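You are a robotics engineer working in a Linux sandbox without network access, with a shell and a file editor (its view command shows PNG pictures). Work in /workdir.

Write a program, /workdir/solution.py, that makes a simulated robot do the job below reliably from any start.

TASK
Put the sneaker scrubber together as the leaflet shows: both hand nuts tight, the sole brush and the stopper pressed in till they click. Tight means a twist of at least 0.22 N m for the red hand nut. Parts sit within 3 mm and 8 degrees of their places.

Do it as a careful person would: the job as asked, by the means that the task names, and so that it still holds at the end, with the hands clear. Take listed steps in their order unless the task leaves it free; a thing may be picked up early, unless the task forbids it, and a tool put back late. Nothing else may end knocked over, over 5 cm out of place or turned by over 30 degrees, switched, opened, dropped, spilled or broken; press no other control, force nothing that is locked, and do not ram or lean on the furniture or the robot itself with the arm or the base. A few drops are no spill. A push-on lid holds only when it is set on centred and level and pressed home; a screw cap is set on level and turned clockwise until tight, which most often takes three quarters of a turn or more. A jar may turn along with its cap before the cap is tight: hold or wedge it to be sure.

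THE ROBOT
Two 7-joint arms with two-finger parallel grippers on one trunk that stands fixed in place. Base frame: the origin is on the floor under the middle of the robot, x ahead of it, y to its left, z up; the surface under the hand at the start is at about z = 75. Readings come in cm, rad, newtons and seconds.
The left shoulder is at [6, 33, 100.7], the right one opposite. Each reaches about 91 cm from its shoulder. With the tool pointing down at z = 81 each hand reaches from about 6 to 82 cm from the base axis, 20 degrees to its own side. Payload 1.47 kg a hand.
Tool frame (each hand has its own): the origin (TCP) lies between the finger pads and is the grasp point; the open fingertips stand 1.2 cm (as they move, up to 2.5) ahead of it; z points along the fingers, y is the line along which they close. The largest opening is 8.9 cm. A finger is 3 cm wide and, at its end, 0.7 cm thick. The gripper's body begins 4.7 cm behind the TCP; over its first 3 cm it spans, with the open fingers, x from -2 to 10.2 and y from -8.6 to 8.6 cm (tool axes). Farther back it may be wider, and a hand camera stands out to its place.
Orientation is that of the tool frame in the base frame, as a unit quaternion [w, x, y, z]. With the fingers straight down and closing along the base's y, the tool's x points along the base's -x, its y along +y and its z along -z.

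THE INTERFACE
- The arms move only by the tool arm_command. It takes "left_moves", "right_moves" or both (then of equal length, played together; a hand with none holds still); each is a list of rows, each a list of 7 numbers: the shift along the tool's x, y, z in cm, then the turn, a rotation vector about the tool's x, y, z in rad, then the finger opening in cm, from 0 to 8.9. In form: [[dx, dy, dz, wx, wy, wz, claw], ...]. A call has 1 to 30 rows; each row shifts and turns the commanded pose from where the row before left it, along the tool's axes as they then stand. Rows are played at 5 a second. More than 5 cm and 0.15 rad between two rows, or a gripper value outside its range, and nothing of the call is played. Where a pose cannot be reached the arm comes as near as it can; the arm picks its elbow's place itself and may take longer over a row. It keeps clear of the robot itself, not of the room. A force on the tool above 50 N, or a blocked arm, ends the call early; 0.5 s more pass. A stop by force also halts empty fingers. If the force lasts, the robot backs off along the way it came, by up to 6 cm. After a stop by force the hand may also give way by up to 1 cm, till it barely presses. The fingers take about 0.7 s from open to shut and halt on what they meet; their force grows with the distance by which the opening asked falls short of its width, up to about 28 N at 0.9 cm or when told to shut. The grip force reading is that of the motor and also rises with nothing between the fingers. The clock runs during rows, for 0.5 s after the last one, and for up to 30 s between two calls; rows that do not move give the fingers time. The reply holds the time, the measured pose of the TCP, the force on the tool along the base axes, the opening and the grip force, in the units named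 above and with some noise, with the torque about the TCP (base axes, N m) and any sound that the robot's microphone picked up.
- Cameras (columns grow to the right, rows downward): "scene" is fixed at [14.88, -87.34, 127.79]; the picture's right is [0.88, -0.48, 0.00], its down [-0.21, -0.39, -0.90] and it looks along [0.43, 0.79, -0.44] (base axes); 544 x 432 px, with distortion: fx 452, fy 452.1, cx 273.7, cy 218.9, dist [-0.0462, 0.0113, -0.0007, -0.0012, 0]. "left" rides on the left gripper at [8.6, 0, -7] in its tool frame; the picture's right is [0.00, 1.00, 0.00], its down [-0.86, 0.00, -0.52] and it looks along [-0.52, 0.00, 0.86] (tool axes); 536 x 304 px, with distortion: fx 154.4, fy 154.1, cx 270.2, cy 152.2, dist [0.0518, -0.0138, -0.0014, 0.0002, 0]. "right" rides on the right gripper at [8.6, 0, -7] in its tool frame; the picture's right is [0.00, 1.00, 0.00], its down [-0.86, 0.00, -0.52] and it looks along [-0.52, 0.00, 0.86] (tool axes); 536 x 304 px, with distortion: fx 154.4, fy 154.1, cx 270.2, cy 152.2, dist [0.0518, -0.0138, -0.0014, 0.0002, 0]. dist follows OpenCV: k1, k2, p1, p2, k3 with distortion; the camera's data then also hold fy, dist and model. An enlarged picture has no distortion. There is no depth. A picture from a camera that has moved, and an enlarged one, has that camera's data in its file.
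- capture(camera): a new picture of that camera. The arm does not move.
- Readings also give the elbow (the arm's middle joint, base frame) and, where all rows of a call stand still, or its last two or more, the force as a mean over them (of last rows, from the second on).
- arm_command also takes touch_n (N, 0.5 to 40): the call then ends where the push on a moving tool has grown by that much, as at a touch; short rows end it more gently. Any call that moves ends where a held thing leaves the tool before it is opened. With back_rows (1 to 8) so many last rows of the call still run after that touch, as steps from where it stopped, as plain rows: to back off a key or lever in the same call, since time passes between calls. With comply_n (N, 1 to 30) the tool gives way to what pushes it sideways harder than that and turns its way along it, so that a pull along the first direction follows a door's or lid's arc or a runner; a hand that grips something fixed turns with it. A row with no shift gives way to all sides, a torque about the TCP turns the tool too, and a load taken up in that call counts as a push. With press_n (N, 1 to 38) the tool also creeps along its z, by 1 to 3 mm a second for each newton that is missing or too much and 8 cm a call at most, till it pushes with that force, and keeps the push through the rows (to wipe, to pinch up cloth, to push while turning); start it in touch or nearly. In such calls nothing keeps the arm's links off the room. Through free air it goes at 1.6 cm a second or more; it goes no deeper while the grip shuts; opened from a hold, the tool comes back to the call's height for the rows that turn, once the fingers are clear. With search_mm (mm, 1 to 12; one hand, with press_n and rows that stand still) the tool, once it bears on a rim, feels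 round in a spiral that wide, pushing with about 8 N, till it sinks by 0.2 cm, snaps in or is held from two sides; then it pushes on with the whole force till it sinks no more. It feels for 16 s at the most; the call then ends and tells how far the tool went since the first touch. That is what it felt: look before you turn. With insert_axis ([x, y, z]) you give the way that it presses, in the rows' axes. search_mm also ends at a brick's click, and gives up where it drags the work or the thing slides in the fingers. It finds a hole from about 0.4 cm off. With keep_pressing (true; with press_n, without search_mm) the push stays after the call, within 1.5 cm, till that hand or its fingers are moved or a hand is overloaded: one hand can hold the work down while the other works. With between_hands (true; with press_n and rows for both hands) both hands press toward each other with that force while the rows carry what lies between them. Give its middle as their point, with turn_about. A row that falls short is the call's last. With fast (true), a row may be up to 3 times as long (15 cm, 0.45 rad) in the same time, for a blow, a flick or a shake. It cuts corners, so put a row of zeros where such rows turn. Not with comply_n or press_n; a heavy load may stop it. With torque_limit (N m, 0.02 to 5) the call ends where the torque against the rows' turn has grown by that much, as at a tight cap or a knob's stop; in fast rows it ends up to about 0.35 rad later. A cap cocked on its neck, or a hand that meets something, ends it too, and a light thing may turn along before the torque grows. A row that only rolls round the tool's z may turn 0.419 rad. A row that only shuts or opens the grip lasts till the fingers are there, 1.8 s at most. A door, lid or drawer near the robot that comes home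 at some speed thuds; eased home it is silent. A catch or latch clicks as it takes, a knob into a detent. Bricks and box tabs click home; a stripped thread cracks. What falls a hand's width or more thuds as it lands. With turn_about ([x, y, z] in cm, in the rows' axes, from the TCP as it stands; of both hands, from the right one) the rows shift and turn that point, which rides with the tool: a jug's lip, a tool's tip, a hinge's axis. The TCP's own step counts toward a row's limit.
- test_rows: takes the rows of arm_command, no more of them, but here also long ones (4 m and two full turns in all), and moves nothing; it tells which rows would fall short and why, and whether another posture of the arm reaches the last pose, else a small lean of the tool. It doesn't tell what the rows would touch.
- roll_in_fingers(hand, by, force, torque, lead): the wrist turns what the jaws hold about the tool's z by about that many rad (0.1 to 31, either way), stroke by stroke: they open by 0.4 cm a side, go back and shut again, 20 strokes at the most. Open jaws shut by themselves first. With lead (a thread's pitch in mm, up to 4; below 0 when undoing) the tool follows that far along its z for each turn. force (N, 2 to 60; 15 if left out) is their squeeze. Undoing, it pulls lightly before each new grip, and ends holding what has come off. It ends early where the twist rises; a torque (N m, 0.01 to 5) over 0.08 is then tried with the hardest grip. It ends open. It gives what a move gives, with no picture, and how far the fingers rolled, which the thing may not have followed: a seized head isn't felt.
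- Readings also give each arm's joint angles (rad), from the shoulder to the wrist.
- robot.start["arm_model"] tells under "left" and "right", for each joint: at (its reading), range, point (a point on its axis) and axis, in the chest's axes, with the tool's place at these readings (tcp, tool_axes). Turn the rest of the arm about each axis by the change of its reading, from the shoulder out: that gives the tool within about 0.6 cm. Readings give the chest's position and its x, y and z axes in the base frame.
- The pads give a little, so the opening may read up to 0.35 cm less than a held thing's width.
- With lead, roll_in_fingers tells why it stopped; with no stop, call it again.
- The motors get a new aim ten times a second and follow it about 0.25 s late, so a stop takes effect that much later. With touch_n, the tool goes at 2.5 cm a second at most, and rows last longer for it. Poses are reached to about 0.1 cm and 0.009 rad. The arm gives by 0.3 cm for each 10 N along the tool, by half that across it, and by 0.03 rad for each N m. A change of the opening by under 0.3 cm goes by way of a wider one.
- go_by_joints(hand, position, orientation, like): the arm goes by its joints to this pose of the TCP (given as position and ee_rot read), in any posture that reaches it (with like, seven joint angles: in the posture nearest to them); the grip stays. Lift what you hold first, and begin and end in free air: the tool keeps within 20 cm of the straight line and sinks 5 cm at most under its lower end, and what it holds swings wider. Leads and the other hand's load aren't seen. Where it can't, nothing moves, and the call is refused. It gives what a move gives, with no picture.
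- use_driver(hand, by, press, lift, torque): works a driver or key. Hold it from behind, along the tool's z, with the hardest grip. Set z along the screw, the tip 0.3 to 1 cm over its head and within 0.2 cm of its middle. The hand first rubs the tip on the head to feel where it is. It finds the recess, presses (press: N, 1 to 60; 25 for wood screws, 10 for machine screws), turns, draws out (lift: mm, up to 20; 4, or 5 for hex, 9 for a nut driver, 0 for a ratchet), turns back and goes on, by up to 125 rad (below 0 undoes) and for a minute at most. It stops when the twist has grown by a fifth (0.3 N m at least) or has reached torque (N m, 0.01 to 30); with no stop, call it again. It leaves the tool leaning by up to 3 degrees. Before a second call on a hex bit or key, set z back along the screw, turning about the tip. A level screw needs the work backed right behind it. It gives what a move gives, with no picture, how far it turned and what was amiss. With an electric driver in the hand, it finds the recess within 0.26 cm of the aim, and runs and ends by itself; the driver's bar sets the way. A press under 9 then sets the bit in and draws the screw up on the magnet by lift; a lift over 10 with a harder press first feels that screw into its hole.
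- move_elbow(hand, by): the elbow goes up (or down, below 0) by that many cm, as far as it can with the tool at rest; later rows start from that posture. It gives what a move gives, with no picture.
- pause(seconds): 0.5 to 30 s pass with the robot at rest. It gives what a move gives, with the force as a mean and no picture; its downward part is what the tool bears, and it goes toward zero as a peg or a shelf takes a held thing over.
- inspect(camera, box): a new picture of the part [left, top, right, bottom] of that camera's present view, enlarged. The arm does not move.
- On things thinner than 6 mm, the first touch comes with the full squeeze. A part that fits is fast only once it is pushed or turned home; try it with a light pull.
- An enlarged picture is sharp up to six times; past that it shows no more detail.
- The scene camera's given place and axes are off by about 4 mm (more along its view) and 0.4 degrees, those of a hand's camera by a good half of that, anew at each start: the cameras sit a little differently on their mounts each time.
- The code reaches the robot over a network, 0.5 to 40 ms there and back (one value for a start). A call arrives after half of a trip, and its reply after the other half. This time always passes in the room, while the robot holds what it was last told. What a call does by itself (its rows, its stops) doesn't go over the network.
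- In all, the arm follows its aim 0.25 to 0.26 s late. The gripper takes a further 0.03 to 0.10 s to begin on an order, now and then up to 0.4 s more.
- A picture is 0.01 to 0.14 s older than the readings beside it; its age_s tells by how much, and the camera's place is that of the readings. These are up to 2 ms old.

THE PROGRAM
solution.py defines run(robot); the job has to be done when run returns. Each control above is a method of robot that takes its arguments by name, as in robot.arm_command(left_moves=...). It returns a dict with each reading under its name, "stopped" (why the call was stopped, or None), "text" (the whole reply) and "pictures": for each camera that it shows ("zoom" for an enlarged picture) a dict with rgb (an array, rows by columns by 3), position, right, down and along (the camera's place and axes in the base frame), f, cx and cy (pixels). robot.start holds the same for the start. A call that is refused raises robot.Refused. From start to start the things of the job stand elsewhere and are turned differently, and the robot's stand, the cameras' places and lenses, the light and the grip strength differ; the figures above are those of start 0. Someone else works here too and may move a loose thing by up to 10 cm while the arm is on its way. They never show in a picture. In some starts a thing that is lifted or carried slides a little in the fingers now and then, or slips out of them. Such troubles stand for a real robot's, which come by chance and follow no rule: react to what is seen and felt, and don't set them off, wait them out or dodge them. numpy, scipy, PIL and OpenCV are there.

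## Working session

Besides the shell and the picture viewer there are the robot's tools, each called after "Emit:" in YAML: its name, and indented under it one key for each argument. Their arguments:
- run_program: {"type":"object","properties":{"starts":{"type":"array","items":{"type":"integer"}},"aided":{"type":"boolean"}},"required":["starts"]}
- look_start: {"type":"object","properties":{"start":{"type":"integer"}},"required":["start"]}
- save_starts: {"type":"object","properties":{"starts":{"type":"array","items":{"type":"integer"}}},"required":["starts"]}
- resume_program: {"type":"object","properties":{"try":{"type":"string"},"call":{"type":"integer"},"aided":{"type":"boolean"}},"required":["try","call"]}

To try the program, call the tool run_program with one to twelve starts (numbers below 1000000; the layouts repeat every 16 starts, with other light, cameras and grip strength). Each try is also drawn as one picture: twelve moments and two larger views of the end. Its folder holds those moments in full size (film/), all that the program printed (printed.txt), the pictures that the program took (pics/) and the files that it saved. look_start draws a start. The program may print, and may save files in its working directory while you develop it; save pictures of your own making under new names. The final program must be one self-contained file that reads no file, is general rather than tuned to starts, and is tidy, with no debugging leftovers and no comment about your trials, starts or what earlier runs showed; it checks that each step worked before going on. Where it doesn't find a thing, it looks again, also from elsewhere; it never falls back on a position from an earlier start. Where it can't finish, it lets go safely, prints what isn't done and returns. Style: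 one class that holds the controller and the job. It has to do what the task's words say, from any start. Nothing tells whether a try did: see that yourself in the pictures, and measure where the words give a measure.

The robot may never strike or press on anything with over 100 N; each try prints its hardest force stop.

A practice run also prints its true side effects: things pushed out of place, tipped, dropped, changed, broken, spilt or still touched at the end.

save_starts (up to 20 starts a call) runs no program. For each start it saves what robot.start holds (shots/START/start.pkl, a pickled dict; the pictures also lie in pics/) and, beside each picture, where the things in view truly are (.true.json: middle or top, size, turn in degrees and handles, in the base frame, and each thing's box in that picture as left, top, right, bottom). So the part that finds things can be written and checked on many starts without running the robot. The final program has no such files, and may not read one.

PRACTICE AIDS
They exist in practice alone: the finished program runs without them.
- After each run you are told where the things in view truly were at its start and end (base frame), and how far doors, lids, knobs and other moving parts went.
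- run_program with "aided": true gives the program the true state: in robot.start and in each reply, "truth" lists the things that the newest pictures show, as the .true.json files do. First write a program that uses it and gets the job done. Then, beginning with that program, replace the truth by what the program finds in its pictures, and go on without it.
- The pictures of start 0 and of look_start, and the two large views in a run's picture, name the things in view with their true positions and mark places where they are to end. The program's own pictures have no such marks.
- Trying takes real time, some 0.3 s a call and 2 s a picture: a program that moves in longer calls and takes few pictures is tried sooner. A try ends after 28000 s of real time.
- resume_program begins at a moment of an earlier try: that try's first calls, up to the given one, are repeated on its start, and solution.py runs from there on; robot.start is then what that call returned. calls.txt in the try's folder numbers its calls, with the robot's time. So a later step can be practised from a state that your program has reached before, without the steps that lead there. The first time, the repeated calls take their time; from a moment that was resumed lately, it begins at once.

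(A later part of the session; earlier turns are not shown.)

Emit:
run_program:
  starts: [11,8]
  aided: true

```text
start 11: the program crashed; ended at 108 s after 59 calls; force stops 0; side effects: none; picture: runs/041_start11/film.png
truly, at the start (base frame, cm): scrubber base middle [66.0, -1.0, 85.0], turned -90.0 degrees; orange splash ring middle [46.1, -7.9, 75.5], turned 25.0 degrees; orange splash ring middle [82.4, 31.2, 75.5], turned 77.0 degrees; black brush middle [72.9, 21.4, 76.6], turned -98.0 degrees; black brush middle [75.7, -34.0, 76.6], turned 180.0 degrees; yellow brush middle [48.8, -23.6, 76.6], turned -87.0 degrees; yellow brush middle [53.8, 42.6, 76.6], turned 119.0 degrees; blue spacer middle [49.1, 9.3, 75.9], turned 41.0 degrees; blue spacer middle [76.3, -0.1, 75.9], turned -77.0 degrees; white brush middle [45.2, 18.5, 76.6], turned -106.0 degrees; white brush middle [62.4, -28.3, 76.6], turned -131.0 degrees; steel clamp ring middle [55.0, -3.0, 75.4], turned 84.0 degrees; steel clamp ring middle [63.9, 37.4, 75.4], turned -176.0 degrees; red hand nut middle [55.6, -14.5, 76.2], turned 73.0 degrees; red hand nut middle [77.8, -16.1, 76.2], turned -133.0 degrees; green sole brush middle [44.9, 0.8, 76.5], turned -1.0 degrees
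truly, at the end (base frame, cm): scrubber base middle [66.0, -1.0, 85.0], turned -90.0 degrees; orange splash ring middle [46.1, -7.9, 75.5], turned 25.0 degrees; orange splash ring middle [82.4, 31.2, 75.5], turned 77.0 degrees; black brush middle [72.9, 21.4, 76.6], turned -98.0 degrees; black brush middle [75.7, -34.0, 76.6], turned 180.0 degrees; yellow brush middle [48.8, -23.6, 76.6], turned -87.0 degrees; yellow brush middle [53.8, 42.6, 76.6], turned 119.0 degrees; blue spacer middle [49.1, 9.3, 75.9], turned 41.0 degrees; blue spacer middle [76.3, -0.1, 75.9], turned -77.0 degrees; white brush middle [45.2, 18.5, 76.6], turned -106.0 degrees; white brush middle [62.4, -28.3, 76.6], turned -131.0 degrees; steel clamp ring middle [55.0, -3.0, 75.4], turned 84.0 degrees; steel clamp ring middle [63.9, 37.4, 75.4], turned -176.0 degrees; red hand nut middle [55.6, -14.5, 76.2], turned 73.0 degrees; red hand nut middle [77.8, -16.1, 76.2], turned -133.0 degrees; green sole brush middle [44.9, 0.8, 76.5], turned -1.0 degrees
  pick stopp T left [10. 65.] z87 detour
Traceback (most recent call last):
  File "solution.py", line 1423, in run
    print('stopper', any(job.attempt(*STEPS[0]) for _ in range(5))); job.todo.pop(0); job.park_hands()
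                     ~~~^^^^^^^^^^^^^^^^^^^^^^^^^^^^^^^^^^^^^^^^^^
  File "solution.py", line 1423, in <genexpr>
    print('stopper', any(job.attempt(*STEPS[0]) for _ in range(5))); job.todo.pop(0); job.park_hands()
                         ~~~~~~~~~~~^^^^^^^^^^^
  File "solution.py", line 1324, in attempt
    return self.install(kind, place)
           ~~~~~~~~~~~~^^^^^^^^^^^^^
  File "solution.py", line 1367, in g
    try: r = f(s, *a, **k)
             ~^^^^^^^^^^^^
  File "solution.py", line 1313, in install
    if place not in self.turned and not self.fit(kind, place):
                                        ~~~~~~~~^^^^^^^^^^^^^
  File "solution.py", line 1284, in fit
    self.search(kind)
    ~~~~~~~~~~~^^^^^^
  File "solution.py", line 858, in search
    self.note_lying(view, kind)
    ~~~~~~~~~~~~~~~^^^^^^^^^^^^
  File "solution.py", line 807, in note_lying
    seen = [self.examine(view["hand"], kind, hint.at, 1.0) for hint in best_first(hints)[:4]]
            ~~~~~~~~~~~~^^^^^^^^^^^^^^^^^^^^^^^^^^^^^^^^^^
  File "solution.py", line 1371, in g
    after(s, r, *a); return r
    ~~~~~^^^^^^^^^^
  File "solution.py", line 1379, in _spot
    _p(s, '  spot', kind.name, point, *((r.at - point, 'yaw %.1f score %.2f' % (np.degrees(r.yaw), r.score), ['', 'LYING', 'INVERTED'][r.rest]) if r else ('NONE',)))
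                                                                                                             ~~~~~~~~~~~~~~~~~~~~~~~~~^^^^^^^^
IndexError: list index out of range

start 8: the program crashed; ended at 114 s after 59 calls; force stops 0; side effects: none; picture: runs/041_start8/film.png
truly, at the start (base frame, cm): scrubber base middle [54.1, -3.8, 85.0], turned -88.0 degrees; orange splash ring middle [31.8, -15.3, 75.5], turned 128.0 degrees; orange splash ring middle [49.2, 31.7, 75.5], turned 93.0 degrees; black brush middle [47.9, 18.7, 76.6], turned 55.0 degrees; black brush middle [40.3, -40.8, 76.6], turned -113.0 degrees; yellow brush middle [35.4, -24.9, 76.6], turned -99.0 degrees; yellow brush middle [31.9, 31.1, 76.6], turned -67.0 degrees; blue spacer middle [37.3, -0.2, 75.9], turned 103.0 degrees; blue spacer middle [30.2, -39.9, 75.9], turned -106.0 degrees; white brush middle [34.4, 12.5, 76.6], turned 90.0 degrees; white brush middle [54.0, -36.0, 76.6], turned 109.0 degrees; steel clamp ring middle [47.8, -23.3, 75.4], turned 105.0 degrees; steel clamp ring middle [41.6, 34.9, 75.4], turned 92.0 degrees; red hand nut middle [58.9, 15.4, 76.2], turned 121.0 degrees; red hand nut middle [68.2, -33.9, 76.2], turned -23.0 degrees; green sole brush middle [32.5, -7.6, 76.5], turned 91.0 degrees
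truly, at the end (base frame, cm): scrubber base middle [54.1, -3.8, 85.0], turned -88.0 degrees; orange splash ring middle [31.8, -15.3, 75.5], turned 128.0 degrees; orange splash ring middle [49.2, 31.7, 75.5], turned 93.0 degrees; black brush middle [47.9, 18.7, 76.6], turned 55.0 degrees; black brush middle [40.3, -40.8, 76.6], turned -113.0 degrees; yellow brush middle [35.4, -24.9, 76.6], turned -99.0 degrees; yellow brush middle [31.9, 31.1, 76.6], turned -67.0 degrees; blue spacer middle [37.3, -0.2, 75.9], turned 103.0 degrees; blue spacer middle [30.2, -39.9, 75.9], turned -106.0 degrees; white brush middle [34.4, 12.5, 76.6], turned 90.0 degrees; white brush middle [54.0, -36.0, 76.6], turned 109.0 degrees; steel clamp ring middle [47.8, -23.3, 75.4], turned 105.0 degrees; steel clamp ring middle [41.6, 34.9, 75.4], turned 92.0 degrees; red hand nut middle [58.9, 15.4, 76.2], turned 121.0 degrees; red hand nut middle [68.2, -33.9, 76.2], turned -23.0 degrees; green sole brush middle [32.5, -7.6, 76.5], turned 91.0 degrees
  pick stopp T right [ 20. -35.] z82 detour
Traceback (most recent call last):
  File "solution.py", line 1423, in run
    print('stopper', any(job.attempt(*STEPS[0]) for _ in range(5))); job.todo.pop(0); job.park_hands()
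                     ~~~^^^^^^^^^^^^^^^^^^^^^^^^^^^^^^^^^^^^^^^^^^
  File "solution.py", line 1423, in <genexpr>
    print('stopper', any(job.attempt(*STEPS[0]) for _ in range(5))); job.todo.pop(0); job.park_hands()
                         ~~~~~~~~~~~^^^^^^^^^^^
  File "solution.py", line 1324, in attempt
    return self.install(kind, place)
           ~~~~~~~~~~~~^^^^^^^^^^^^^
  File "solution.py", line 1367, in g
    try: r = f(s, *a, **k)
             ~^^^^^^^^^^^^
  File "solution.py", line 1313, in install
    if place not in self.turned and not self.fit(kind, place):
                                        ~~~~~~~~^^^^^^^^^^^^^
  File "solution.py", line 1284, in fit
    self.search(kind)
    ~~~~~~~~~~~^^^^^^
  File "solution.py", line 858, in search
    self.note_lying(view, kind)
    ~~~~~~~~~~~~~~~^^^^^^^^^^^^
  File "solution.py", line 807, in note_lying
    seen = [self.examine(view["hand"], kind, hint.at, 1.0) for hint in best_first(hints)[:4]]
            ~~~~~~~~~~~~^^^^^^^^^^^^^^^^^^^^^^^^^^^^^^^^^^
  File "solution.py", line 1371, in g
    after(s, r, *a); return r
    ~~~~~^^^^^^^^^^
  File "solution.py", line 1379, in _spot
    _p(s, '  spot', kind.name, point, *((r.at - point, 'yaw %.1f score %.2f' % (np.degrees(r.yaw), r.score), ['', 'LYING', 'INVERTED'][r.rest]) if r else ('NONE',)))
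                                                                                                             ~~~~~~~~~~~~~~~~~~~~~~~~~^^^^^^^^
IndexError: list index out of range
```

```bash
cd /workdir && ls && cat /tmp/chain.txt; grep -n "INVERTED" dev/hook.py; cat build.sh; cat dev/x_lean.py; diff -r src_039 src
```

```text
__pycache__
build.sh
dev
lay.py
lst.py
m1.png
m2.png
mont.py
moved.txt
pics
runs
shots
solution.py
solution_025.py
solution_030.py
solution_039.py
src
src_014
src_018
src_025
src_030
src_039
start0
t.py
35:    _p(s, '  spot', kind.name, point, *((r.at - point, 'yaw %.1f score %.2f' % (np.degrees(r.yaw), r.score), ['', 'LYING', 'INVERTED'][r.rest]) if r else ('NONE',)))
#!/bin/sh
# build.sh [final]
cd /workdir; cat src/a_head.py src/b_vision.py src/c_arm.py src/d_job.py > dev/main.py
if [ "$1" = final ]; then cp dev/main.py solution.py; else cat dev/main.py dev/hook.py $1 > solution.py; fi
python3 -m py_compile solution.py

def run(robot):
    job = ScrubberAssembly(robot); R = job.robot
    for hand in HANDS: job.rise(hand, 111.0)
    job.park_hands(); job.survey(); job.park_hands()
    pick = job.pick
    def picking(part):
        r = job.route
        print('  pick', part.kind.name[:5], 'ULIT'[part.rest], r.hand, np.degrees([r.tilt, r.way.home[4]]).round(), 'z%.0f' % r.way.above[2], 'final' if r.final else 'detour')
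        pick(part)
    job.pick = picking
    p = job.loose(STOPPER)[0]; job.forget(p)
    k = STOPPER._replace(width=2.1, floor=.15, tilts=(30,)); q = p._replace(kind=k, rest=LEANING)
    job.route = r = job.choose([r for o in job.OUTSETS[:2] for s in job.open_places(p) for r in job.routes(o, q, s) if r.tilt != r.way.home[4]])
    job.pick(q); job.move(r.hand, r.way.lifted, r.way.above, step=3); job.set_down(r.way.home)
    print('stopper', any(job.attempt(*STEPS[0]) for _ in range(5))); job.todo.pop(0); job.park_hands()
    p = job.loose(SOLE)[0]; job.forget(p); p = p._replace(rest=INVERTED)
    job.route = r = job.choose(job.options(job.OUTSETS, p, STEPS[1][1]))
    job.pick(p); job.move(r.hand, r.way.lifted, r.way.above, step=3); job.set_down(r.way.home)
    print('sole', any(job.attempt(*STEPS[1]) for _ in range(5)))
    job.route = None; job.clear_hands()
diff -r src_039/a_head.py src/a_head.py
56c56
< UPRIGHT, LYING, INVERTED = range(3)
---
> UPRIGHT, LYING, INVERTED, LEANING = range(4)
110,112c110,112
< def lean(kind):
<     """How far the axis of a part on its side is out of the upright."""
<     return np.radians(100 if kind.name == STOPPER.name else 90)
---
> def lean(kind, rest):
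>     """How far a part's axis is out of the upright; only the stopper can lean, on its flange and plug."""
>     return np.radians((0, 100 if kind.name == STOPPER.name else 90, 180, 55)[rest])
diff -r src_039/b_vision.py src/b_vision.py
96c96
< def portrait(kind, yaw, sight, scale):
---
> def portrait(kind, rest, yaw, sight, scale):
98c98
<     axes = Rotation.from_euler("yz", [lean(kind), yaw]).as_matrix()
---
>     axes = Rotation.from_euler("yz", [lean(kind, rest), yaw]).as_matrix()
110c110
<     return cover, light + (1 - cover) * (1 - 0.7 * blur(cover, 0.5 * scale))
---
>     return cover, light + (1 - cover) * (1 - (0.7 if rest == LYING else 0.45) * blur(cover, 0.5 * scale))
186,187c186,187
< def find_lying(view, kind, grid, z):
<     """Parts on their sides at height z, told by their portraits; the yaw is where the top points."""
---
> def find_lying(view, kind, grid, z, rest):
>     """Tipped parts at height z, told by their portraits; the yaw is where the top points."""
204c204
<             cover, light = portrait(kind, yaw, middle - view["eye"], scale)
---
>             cover, light = portrait(kind, rest, yaw, middle - view["eye"], scale)
208c208,209
<         found.append(Part(kind, np.append(frame[:2], z), frame[2], LYING, score))
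---
>         score *= 1.0 if rest == LYING else 0.9  # leaning is the rarer pose
>         found.append(Part(kind, np.append(frame[:2], z), frame[2], rest, score))
219a221,222
>     elif kind is STOPPER or (kind in PROFILES and rest == LYING):
>         found = find_lying(view, kind, grid, z, rest)
221c224
<         found = find_lying(view, kind, grid, z) if kind in PROFILES else []
---
>         found = []
diff -r src_039/c_arm.py src/c_arm.py
16c16
<     """The same before and after a quarter roll, with the pads just clear of the table both times."""
---
>     """The same before and after a roll, with the pads just clear of the table both times."""
40c40
<         rolls = np.radians([[-35], [65]]) + lean(kind) * np.array([[0, 1], [0, -1]])
---
>         rolls = np.radians([[-35], [65]]) + min(lean(kind, part.rest), lean(kind, LYING)) * np.array([[0, 1], [0, -1]])
43c43
<     top = Rotation.from_euler("yz", [(0, lean(kind), np.pi)[part.rest], part.yaw]).apply(UP)
---
>     top = Rotation.from_euler("yz", [lean(kind, part.rest), part.yaw]).apply(UP)
diff -r src_039/d_job.py src/d_job.py
8a9
>     HIGH = 104.0  # an empty hand travels at this height or above
89c90
<         self.rise(hand, 104.0)
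---
>         self.rise(hand, self.HIGH)
143c144
<         found = [part for rest in (UPRIGHT, LYING) for part in find_parts(view, kind, point, within, rest)]
---
>         found = [part for rest in (UPRIGHT, LYING, LEANING) for part in find_parts(view, kind, point, within, rest)]
153c154
<         self.rise(hand, 104.0)
---
>         self.rise(hand, self.HIGH)
328,331c329,330
<         heights = (PLATE + 7, self.CLEAR) if final and kind not in STACK else (self.CLEAR,)
<         pick, tilts, offsets, edge, tops = (np.repeat(column, len(heights), 0)
<                                             for column in grips(part, [0] if final else [0, 1, -1]))
<         tilt, offset, height = tilts[:, 0], offsets[:, 0], np.resize(heights, len(pick))
---
>         pick, tilts, offsets, edge, tops = grips(part, [0] if final else [0, 1, -1])
>         tilt, offset = tilts[:, 0], offsets[:, 0]
333c332,333
<         over = stance(at_height(part.at, height), pick, np.maximum(tilt + np.clip(compromise, 0, 0.25), 0.25), offset)
---
>         looking = np.maximum(tilt + np.clip(compromise, 0, 0.25), 0.25)
>         over = stance(at_height(part.at, self.CLEAR), pick, looking, offset)
351,353c351,356
<         index, turn = (a.ravel() for a in np.meshgrid(np.argsort(cost)[:32], turns))
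<         keep = (abs(pick[index] + turn) < 3.3) & (cost[index] < BARRED)
<         index, put = index[keep], (pick[index] + turn)[keep]
---
>         # A part is carried low where there is room, so that it cannot fall far.
>         reach = SOLE.radius if kind.fold == 2 else kind.radius
>         heights = [self.CLEAR] + ([] if final and kind in STACK else [z + 3 + reach for z in (PLATE, part.at[2])])
>         index, turn, height = (a.ravel() for a in np.meshgrid(np.argsort(cost)[:32], turns, heights))
>         keep = (abs(pick[index] + turn) < 3.3) & (cost[index] < BARRED) & (height > final * (PLATE + 3))
>         index, put, height = index[keep], (pick[index] + turn)[keep], height[keep]
355a359
>         lifted = over[index] + (low - over)[index] * (self.CLEAR - height[:, None]) / (self.CLEAR - part.at[2] - 4)
357,359c361,369
<                        for z in (height[index], lowest_hold(kind) if final else TABLE))
<         joints, carry = self.rehearse(hand, joints[index], over[index], above, wide, posts, 10)
<         cost = cost[index] + carry + self.rehearse(hand, joints, above, home, wide, self.posts(part, place), 4)[1]
---
>                        for z in (height, lowest_hold(kind) if final else TABLE))
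>         loaded = np.vstack([[0, 0, 2, reach], wide])
>         joints, carry = self.rehearse(hand, joints[index], lifted, above, loaded, posts, 14)
>         setting = wide, self.posts(part, place), 4
>         joints, landing = self.rehearse(hand, joints, above, home, *setting)
>         cost = cost[index] + carry + landing + 0.3 * (height - height.min())
>         if not final:  # the hand has to get away again, and a straight wrist would throw the elbow about
>             _, leaving = self.rehearse(hand, joints, home, home * [1, 1, 0, 1, 1] + [0, 0, self.HIGH, 0, 0], *setting)
>             cost += leaving + 2 * self.DETOUR * (joints[:, 5] < 0.3)
366c376
<                                 posture=posture, way=Way(over[i], low[i], grasp[i], over[i], above[k], home[k]))
---
>                                 posture=posture, way=Way(over[i], low[i], grasp[i], lifted[k], above[k], home[k]))
641c651
<         self.move(route.hand, route.way.over, route.way.low, step=3)
---
>         self.move(route.hand, route.way.lifted, route.way.low, step=3)
```

```bash
cd /workdir && sed -i "s/\['', 'LYING', 'INVERTED'\]/['', 'LYING', 'INVERTED', 'LEANING']/" dev/hook.py && grep -n "rest" dev/hook.py; ./build.sh dev/x_lean.py; ps aux | grep -E "python" | head; cat /tmp/chain.txt; wc -l src/*.py
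```

```text
35:    _p(s, '  spot', kind.name, point, *((r.at - point, 'yaw %.1f score %.2f' % (np.degrees(r.yaw), r.score), ['', 'LYING', 'INVERTED', 'LEANING'][r.rest]) if r else ('NONE',)))
agent    12345  0.0  0.0   4320  2628 ?        S    09:54   0:00 grep -E python
  141 src/a_head.py
  353 src/b_vision.py
  122 src/c_arm.py
  728 src/d_job.py
 1344 total
```

Emit:
run_program:
  starts: [11,8]
  aided: true

```text
start 11: the program ran to its end; ended at 390 s after 180 calls; force stops 0; side effects: none; picture: runs/042_start11/film.png
truly, at the start (base frame, cm): scrubber base middle [66.0, -1.0, 85.0], turned -90.0 degrees; orange splash ring middle [46.1, -7.9, 75.5], turned 25.0 degrees; orange splash ring middle [82.4, 31.2, 75.5], turned 77.0 degrees; black brush middle [72.9, 21.4, 76.6], turned -98.0 degrees; black brush middle [75.7, -34.0, 76.6], turned 180.0 degrees; yellow brush middle [48.8, -23.6, 76.6], turned -87.0 degrees; yellow brush middle [53.8, 42.6, 76.6], turned 119.0 degrees; blue spacer middle [49.1, 9.3, 75.9], turned 41.0 degrees; blue spacer middle [76.3, -0.1, 75.9], turned -77.0 degrees; white brush middle [45.2, 18.5, 76.6], turned -106.0 degrees; white brush middle [62.4, -28.3, 76.6], turned -131.0 degrees; steel clamp ring middle [55.0, -3.0, 75.4], turned 84.0 degrees; steel clamp ring middle [63.9, 37.4, 75.4], turned -176.0 degrees; red hand nut middle [55.6, -14.5, 76.2], turned 73.0 degrees; red hand nut middle [77.8, -16.1, 76.2], turned -133.0 degrees; green sole brush middle [44.9, 0.8, 76.5], turned -1.0 degrees
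truly, at the end (base frame, cm): scrubber base middle [66.0, -1.0, 85.0], turned -90.0 degrees; orange splash ring middle [46.1, -7.9, 75.5], turned 25.0 degrees; orange splash ring middle [82.4, 31.2, 75.5], turned 77.0 degrees; black brush middle [72.9, 21.4, 76.6], turned -98.0 degrees; black brush middle [75.7, -34.0, 76.6], turned 180.0 degrees; yellow brush middle [48.8, -23.6, 76.6], turned -87.0 degrees; yellow brush middle [53.8, 42.6, 76.6], turned 119.0 degrees; blue spacer middle [49.1, 9.3, 75.9], turned 41.0 degrees; blue spacer middle [76.3, -0.1, 75.9], turned -77.0 degrees; white brush middle [45.2, 18.5, 76.6], turned -106.0 degrees; white brush middle [62.4, -28.3, 76.6], turned -131.0 degrees; steel clamp ring middle [55.0, -3.0, 75.4], turned 84.0 degrees; steel clamp ring middle [63.9, 37.4, 75.4], turned -176.0 degrees; red hand nut middle [55.6, -14.5, 76.2], turned 73.0 degrees; red hand nut middle [77.8, -16.1, 76.2], turned -133.0 degrees; green sole brush middle [67.4, -1.0, 81.5], turned -90.0 degrees
  pick stopp T left [10. 65.] z87 detour
stopper: it is not where it was
  pick stopp T left [ 20. -35.] z82 detour
  pick stopp U left [45. 45.] z88 final
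stopper True
  pick sole  I right [ 55. -35.] z85 detour
sole brush: it lies another way up than it seemed from afar
  pick sole  L right [ 55. -35.] z85 detour
  pick sole  U right [15. 15.] z91 final
sole True

start 8: the program ran to its end; ended at 359 s after 160 calls; force stops 0; side effects: none; picture: runs/042_start8/film.png
truly, at the start (base frame, cm): scrubber base middle [54.1, -3.8, 85.0], turned -88.0 degrees; orange splash ring middle [31.8, -15.3, 75.5], turned 128.0 degrees; orange splash ring middle [49.2, 31.7, 75.5], turned 93.0 degrees; black brush middle [47.9, 18.7, 76.6], turned 55.0 degrees; black brush middle [40.3, -40.8, 76.6], turned -113.0 degrees; yellow brush middle [35.4, -24.9, 76.6], turned -99.0 degrees; yellow brush middle [31.9, 31.1, 76.6], turned -67.0 degrees; blue spacer middle [37.3, -0.2, 75.9], turned 103.0 degrees; blue spacer middle [30.2, -39.9, 75.9], turned -106.0 degrees; white brush middle [34.4, 12.5, 76.6], turned 90.0 degrees; white brush middle [54.0, -36.0, 76.6], turned 109.0 degrees; steel clamp ring middle [47.8, -23.3, 75.4], turned 105.0 degrees; steel clamp ring middle [41.6, 34.9, 75.4], turned 92.0 degrees; red hand nut middle [58.9, 15.4, 76.2], turned 121.0 degrees; red hand nut middle [68.2, -33.9, 76.2], turned -23.0 degrees; green sole brush middle [32.5, -7.6, 76.5], turned 91.0 degrees
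truly, at the end (base frame, cm): scrubber base middle [54.1, -3.8, 85.0], turned -88.0 degrees; orange splash ring middle [31.8, -15.3, 75.5], turned 128.0 degrees; orange splash ring middle [49.2, 31.7, 75.5], turned 93.0 degrees; black brush middle [47.9, 18.7, 76.6], turned 55.0 degrees; black brush middle [40.3, -40.8, 76.6], turned -113.0 degrees; yellow brush middle [35.4, -24.9, 76.6], turned -99.0 degrees; yellow brush middle [31.9, 31.1, 76.6], turned -67.0 degrees; blue spacer middle [37.3, -0.2, 75.9], turned 103.0 degrees; blue spacer middle [30.2, -39.9, 75.9], turned -106.0 degrees; white brush middle [34.4, 12.5, 76.6], turned 90.0 degrees; white brush middle [54.0, -36.0, 76.6], turned 109.0 degrees; steel clamp ring middle [47.8, -23.3, 75.4], turned 105.0 degrees; steel clamp ring middle [41.6, 34.9, 75.4], turned 92.0 degrees; red hand nut middle [58.9, 15.4, 76.2], turned 121.0 degrees; red hand nut middle [68.2, -33.9, 76.2], turned -23.0 degrees; green sole brush middle [55.5, -3.7, 81.5], turned -88.0 degrees
  pick stopp T right [ 20. -35.] z82 detour
  pick stopp T right [ 20. -35.] z82 detour
  pick stopp U right [45. 45.] z88 final
stopper True
  pick sole  I right [ 55. -35.] z85 detour
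sole brush: it lies another way up than it seemed from afar
  pick sole  L right [-25.  65.] z85 detour
  pick sole  U right [15. 15.] z91 final
sole True
```

```bash
cd /workdir && ./build.sh final && cat /tmp/chain.txt; awk 'length>120' solution.py | wc -l; cat src/a_head.py src/c_arm.py
```

```text
(array([-1,  1,  2]), array([ 2, 19, 11]))
30 hand gap 2.5 | L [ 78. -15.] 11 NONE
37 stop gap 1.8 | L [46. -5.] -116 r [-12. -12.] c71 | L [ 44. -34.] -144 NONE
(array([1, 2, 3]), array([ 5, 10,  1]))
(array([1]), array([16]))
0
"""Put the sneaker scrubber together in the leaflet's order.

Lengths are in cm, angles in rad, and places in the robot's base frame. A hand's
stance is (x, y, z, heading, tilt) of its TCP: the fingers lean out of the vertical
by the tilt, towards the heading, and always close along a level line. At a tilt of
45 degrees a part is pinched with the pads' lower corners, so that the hand's camera
looks straight down its bore and a spindle can pass in front of the gripper's body.
"""
from collections import namedtuple
from itertools import product
from types import SimpleNamespace

import cv2
import numpy as np
from scipy.ndimage import gaussian_filter1d, map_coordinates, maximum_filter1d
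from scipy.optimize import least_squares
from scipy.spatial.transform import Rotation

HANDS = {"left": 1, "right": -1}
UP = np.array([0.0, 0.0, 1.0])
TURN = 2 * np.pi
WIDEST = 8.9
BARRED = 1e3  # the cost of a way that cannot be taken

# The scrubber's base in its own frame: x runs through both spindles.
TABLE, PLATE, HEX_TOP, SPINDLE_TOP = 75.0, 80.0, 92.5, 95.0
BODY_HALF, PLATE_HALF = (14.5, 6.5), (14.1, 6.1)
FRAME_Y, FRAME_HALF, FRAME_WALL, FRAME_TOP = 1.4, (2.05, 4.05), 0.3, 80.6
SOCKET_Y, SPINDLE_X, BORE = -4.7, 9.2, 0.67
SOLE_LENGTH, PITCH, TIGHT = 8.0, 0.125, 0.22
LEAFLET_HALF, LEAFLET_TOP, LEAFLET_LEAN = 21.0, 104.0, 0.3
CLUTTER_TOP = TABLE + 12
TILE_HALF = (15, 27)  # what a picture from high above shows of the table

# width: across the grip; floor: lowest height of the pads on the part; seat: height of
# its underside when home; fold: how often it fits in one turn (0: at any angle);
# tilts: those of the hand, in degrees, that leave room for the spindle, best first.
Kind = namedtuple("Kind", "name paint radius height width floor seat fold tilts")
STOPPER = Kind("stopper", "grey", 1.05, 2.3, 1.5, 1.2, 80.2, 0, (45, 30, 15, 0))
SOLE = Kind("sole brush", "green", 4.3, 3.0, 4.0, 0.8, 80.0, 2, (15, 0, 30))
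ORANGE = Kind("orange ring", "orange", 2.4, 1.0, 4.8, 0.12, 80.4, 6, (45,))
BLACK = Kind("black brush", "grey", 4.2, 3.2, 3.4, 2.15, 81.4, 6, (45,))
YELLOW = Kind("yellow brush", "yellow", 3.9, 3.2, 3.4, 2.15, 84.6, 6, (45,))
BLUE = Kind("blue spacer", "blue", 1.4, 1.8, 2.8, 0.25, 87.8, 6, (45, 35, 28, 22, 18, 15))
WHITE = Kind("white brush", "grey", 3.6, 3.2, 3.4, 2.15, 89.6, 6, (45, 30, 22, 15))
STEEL = Kind("steel ring", "grey", 2.0, 0.8, 4.0, 0.12, 92.8, 6, (45, 30, 22, 15, 8))
NUT = Kind("hand nut", "red", 1.7, 2.4, 3.4, 0.5, 94.4, 0, (45, 30, 22, 18, 15, 12, 6, 0))
STACK = (ORANGE, BLACK, YELLOW, BLUE, WHITE, STEEL, NUT)
WHEELS = (BLACK, YELLOW, WHITE)
KINDS = (STOPPER, SOLE) + STACK
STEPS = [(STOPPER, (0, SOCKET_Y, 0)), (SOLE, (0, FRAME_Y, 0))]
STEPS += [(kind, (x, 0, 0)) for kind in STACK for x in (SPINDLE_X, -SPINDLE_X)]

# A part as seen: at is the middle of its footprint, and rest is how it lies.
Part = namedtuple("Part", "kind at yaw rest score")
UPRIGHT, LYING, INVERTED, LEANING = range(4)

# Painted cross-sections: the heights between which they hold, their sides, and how strictly.
SECTIONS = {(NUT, UPRIGHT): ((0.9, 2.2), (3.15, 3.35), 4),
            (SOLE, UPRIGHT): ((0.1, 2.4), (SOLE.width, SOLE_LENGTH), 2),
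            (SOLE, LYING): ((0.1, 3.9), (SOLE.height, SOLE_LENGTH), 2)}

# Round parts that can come to lie on their sides: the cylinders (radius, from, to) that they are made of.
PROFILES = {STOPPER: ((0.53, 0.08, 0.75), (1.03, 0.75, 1.07), (0.72, 1.07, 2.32)), BLUE: ((1.4, 0, 1.8),),
            ORANGE: ((2.4, 0, 1.0),), NUT: ((1.1, 0, 0.8), (1.6, 0.8, 2.25))}

# Round parts that fit only one way up: the radii of the circles on their undersides.
UNDERSIDES = {STOPPER: (0.54,), NUT: (0.42, 1.1)}

# The stances that a hand goes through with one part.
Way = namedtuple("Way", "over low grasp lifted above home")

# Hue, its spread, and the least saturation.
PAINTS = {"red": (-2, 10, 0.35), "orange": (19, 10, 0.3), "yellow": (45, 13, 0.3),
          "green": (132, 25, 0.2), "teal": (186, 20, 0.2), "blue": (224, 16, 0.25)}

# The hand's camera in the tool frame; the columns are its right, down and along.
CAMERA_AT = np.array([8.55, 0.0, -7.0])
CAMERA_AXES = np.array([[0, 1, 0], [-0.8562, 0, -0.5166], [-0.5166, 0, 0.8562]]).T


# ---------------------------------------------------------------- geometry

def wrap(angle, period=TURN):
    return (angle + period / 2) % period - period / 2


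def spin(angle):
    """Rotation matrix about the vertical."""
    return Rotation.from_rotvec(angle * UP).as_matrix()


def to_world(frame, points):
    """Points given in a frame (x, y, yaw) that stands on the floor."""
    return np.asarray(points, float) @ spin(frame[2]).T + [frame[0], frame[1], 0]


def to_frame(frame, points):
    return (np.asarray(points, float) - [frame[0], frame[1], 0]) @ spin(frame[2])


def attitude(heading, tilt):
    """The tool's axes, as columns, for one heading and tilt or arrays of them."""
    heading, tilt = np.broadcast_arrays(heading, tilt)
    ch, sh, ct, st = np.cos(heading), np.sin(heading), np.cos(tilt), np.sin(tilt)
    x, z = np.stack([ct * ch, ct * sh, st], -1), np.stack([st * ch, st * sh, -ct], -1)
    return np.stack([x, np.cross(z, x), z], -1)


def lean(kind, rest):
    """How far a part's axis is out of the upright; only the stopper can lean, on its flange and plug."""
    return np.radians((0, 100 if kind.name == STOPPER.name else 90, 180, 55)[rest])


def best_first(parts):
    return sorted(parts, key=lambda part: -part.score)


def overlaps(part, others):
    return any(np.linalg.norm(part.at - other.at) < 0.7 * (part.kind.radius + other.kind.radius) for other in others)


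def rectangle(half, centre_y, count):
    """Points on a level rectangle's sides, and their outward normals."""
    normals = np.repeat([[1.0, 0, 0], [-1, 0, 0], [0, -1, 0], [0, 1, 0]], count, 0)
    along = np.tile(np.linspace(-0.85, 0.85, count), 4)[:, None]
    return (normals + along * np.cross(UP, normals)) * [*half, 0] + [0, centre_y, 0], normals


def base_edges(eye):
    """Edge points of the base as seen from eye, with normals from dark to bright."""
    plate, plate_out = rectangle(PLATE_HALF, 0, 24)
    outer, outer_out = rectangle(np.add(FRAME_HALF, FRAME_WALL), FRAME_Y, 10)
    inner, inner_out = rectangle(FRAME_HALF, FRAME_Y, 10)
    frame, normals = np.vstack([outer[:30], inner]), np.vstack([outer_out[:30], -inner_out])
    frame[:, 2] = np.where(((eye - frame) * normals).sum(1) > 0, PLATE, FRAME_TOP)
    rim = np.array([spin(a)[:, 0] for a in np.arange(16) * np.pi / 8])
    socket = BORE * rim + [0, SOCKET_Y, FRAME_TOP]
    return np.vstack([plate + PLATE * UP, frame, socket]), np.vstack([-plate_out, normals, rim])


# ---------------------------------------------------------------- arms and hands

def fingertip(opening):
    """How far the fingertips stand ahead of the TCP."""
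    return np.sqrt(5.5 ** 2 - (opening / 2 - 0.9) ** 2) - 3.004


def grip_offset(kind, tilt, edge=0):
    """The middle of a held part's underside in the tool frame; at an edge of 1 or -1 it juts out of the pads."""
    inset = 1.5 * (1 - tilt / (np.pi / 4)) ** 1.5 + 0.45 * edge * (kind.height - kind.floor)
    level = np.stack([inset, 0 * inset, 3 * np.minimum(np.sin(tilt), 0) - kind.floor], -1)
    return np.einsum("...i,...ij->...j", level, attitude(0, tilt)) + [-1.5, 0, fingertip(kind.width)]


def rolling_offsets(part, tilts):
    """The same before and after a roll, with the pads just clear of the table both times."""
    kind, downs = part.kind, -attitude(0, tilts)[:, 2]
    middles = np.roll([kind.radius, kind.height / 2], part.rest == INVERTED)
    depths = abs(downs) @ [1.5, 0, fingertip(kind.width)] + kind.floor - middles
    return np.linalg.pinv(downs) @ depths + middles[:, None] * downs


def grips(part, edges):
    """The ways to hold a part, as five arrays.

    They are the hand's heading, its tilts and the part's offsets at picking up and at putting
    down, the edge of the pads, and where the part's top points if it is put down at heading 0.
    """
    kind, headings = part.kind, np.radians(np.arange(-170, 171, 5))
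    crosswise = kind.fold == 2 and kind.width < SOLE_LENGTH
    if kind.fold == 2:
        headings = wrap(part.yaw + np.radians([-90, 90] if crosswise else [0, 180]))
    holds = [([tilt] * 2, [grip_offset(kind, tilt, edge)] * 2, edge)
             for tilt, edge in product(np.radians(kind.tilts), edges) if tilt * edge >= 0]
    if kind.fold == 6 and part.rest == INVERTED:
        # A wheel is held by its rim and let go just past standing on it, so that it tips over.
        tilts = np.radians([65, -53])
        holds.append((tilts, np.einsum("ni,nij->nj", [[0, 0, -2.6], [3.6, 0, -5.2]], attitude(0, tilts)), 0))
    elif part.rest != UPRIGHT and not crosswise:
        rolls = np.radians([[-35], [65]]) + min(lean(kind, part.rest), lean(kind, LYING)) * np.array([[0, 1], [0, -1]])
        holds += [(tilts, rolling_offsets(part, tilts), 0) for tilts in np.vstack([rolls, rolls[:, ::-1]])]
    pick, tilts, offsets, edge = map(np.array, zip(*[(heading, *hold) for heading, hold in product(headings, holds)]))
    top = Rotation.from_euler("yz", [lean(kind, part.rest), part.yaw]).apply(UP)
    tops = np.einsum("nij,nj->ni", attitude(0, tilts[:, 1]), top @ attitude(pick, tilts[:, 0]))
    if kind.fold == 6 and part.rest == LYING:  # either end will do as the top
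        tops *= np.sign(tops @ [-1, 0, 3])[:, None]
    return pick, tilts, offsets, edge, tops


def loose_grip(kind):
    """The opening at which the fingers pass a part freely."""
    return min(kind.width + 1.3, WIDEST)


def lowest_hold(kind):
    """How low a part's underside can be held before a spindle's tip nears the camera."""
    return max(kind.seat, SPINDLE_TOP - 12.2 - kind.floor) if kind in STACK else kind.seat


def stance(point, heading, tilt, offset):
    """The stance(s) that bring a point of the tool frame, offset, to a point of the room."""
    heading, tilt = np.broadcast_arrays(heading, tilt)
    tcp = point - np.einsum("...ij,...j->...i", attitude(heading, tilt), offset)
    return np.concatenate([tcp, heading[..., None], tilt[..., None]], -1)


def parked(hand):
    """The stance in which a hand waits."""
    return np.array([46.0, 31.0 * HANDS[hand], 110.0, 0.0, 0.5])


def at_height(point, z):
    return np.multiply(point, [1, 1, 0]) + np.multiply.outer(z, UP)


def hand_shape(opening):
    """Balls (x, y, z, radius) in the tool frame that cover the gripper and its camera."""
    tip, pad = fingertip(opening), opening / 2
    finger = [[x, pad + 0.55, tip - back, 0.75] for x in (-0.9, 0.9) for back in (0.6, 2.0, 3.4)]
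    finger += [[0, pad + 1.6, tip - 5.2, 1.7], [0, 3.6 + 0.82 * pad, tip - 7.3, 1.7], [0, 4, -7, 2]]
    body = [[0.4, 0, -7, 2.8], [0, 0, -10, 4], [0, 0, -14, 4.3], [0, 0, -19, 4.7], [0, 0, -24, 5.2],
            [-4.3, 0, -10, 2.2], [9, 0, -8.3, 2.2], [6.2, 0, -10.5, 1.3]]
    return np.vstack([finger, np.multiply(finger, [1, -1, 1, 1]), body])


def chain(arm, joints):
    """TCP, tool axes, joint axes and joint points for rows of joint angles."""
    turn, shift, axes, points = np.tile(arm["chest_axes"], (len(joints), 1, 1)), arm["chest"], [], []
    for axis, point, angle in zip(arm["axis"], arm["point"], (joints - arm["at"]).T):
        axes.append(turn @ axis)
        points.append(turn @ point + shift)
        turn = turn @ Rotation.from_rotvec(np.outer(angle, axis)).as_matrix()
        shift = points[-1] - turn @ point
    return turn @ arm["tcp"] + shift, turn @ arm["tool_axes"].T, np.stack(axes, 1), np.stack(points, 1)


def follow(arm, joints, stances):
    """The least change of the joints towards nearby stances, as the arm itself makes it."""
    wanted = attitude(stances[:, 3], stances[:, 4])
    for _ in range(3):
        tcp, tool, axes, points = chain(arm, joints)
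        effect = np.concatenate([np.cross(axes, tcp[:, None] - points) / 100, axes], 2)
        error = np.hstack([(stances[:, :3] - tcp) / 100, np.cross(tool, wanted, axis=1).sum(2) / 2])
        step = effect @ np.linalg.solve(effect.transpose(0, 2, 1) @ effect + 1e-5 * np.eye(6), error[..., None])
        joints = joints + np.clip(step[..., 0], -0.4, 0.4)
    return joints


def balls(tcp, tool, axes, points, shape):
    """Centres and radii of the balls that cover a hand, its wrist, its forearm and its elbow."""
    wrist = np.array([[0, 2, 4.6], [0, -2, 4.6], [0, -6, 4.6], [-6, -5, 4.8], [-12, -2.5, 5.2], [-18, 0, 5.8]])
    links = np.array([[0, 0.45, 0.55, 3.8], [0.72, 0.28, 0, 8.5], [1, 0, 0, 10.5]])
    centres = [tcp[:, None] + shape[:, :3] @ tool.transpose(0, 2, 1),
               points[:, [4]] + wrist[:, :2] @ axes[:, 4:6], links[:, :3] @ points[:, [3, 4, 6]]]
    return np.concatenate(centres, 1), np.concatenate([shape[:, 3], wrist[:, 2], links[:, 3]])


def outside(*lengths):
    """Distance from a block, given the signed distances from its faces."""
    return np.sqrt(sum(np.maximum(length, 0) ** 2 for length in lengths))
```

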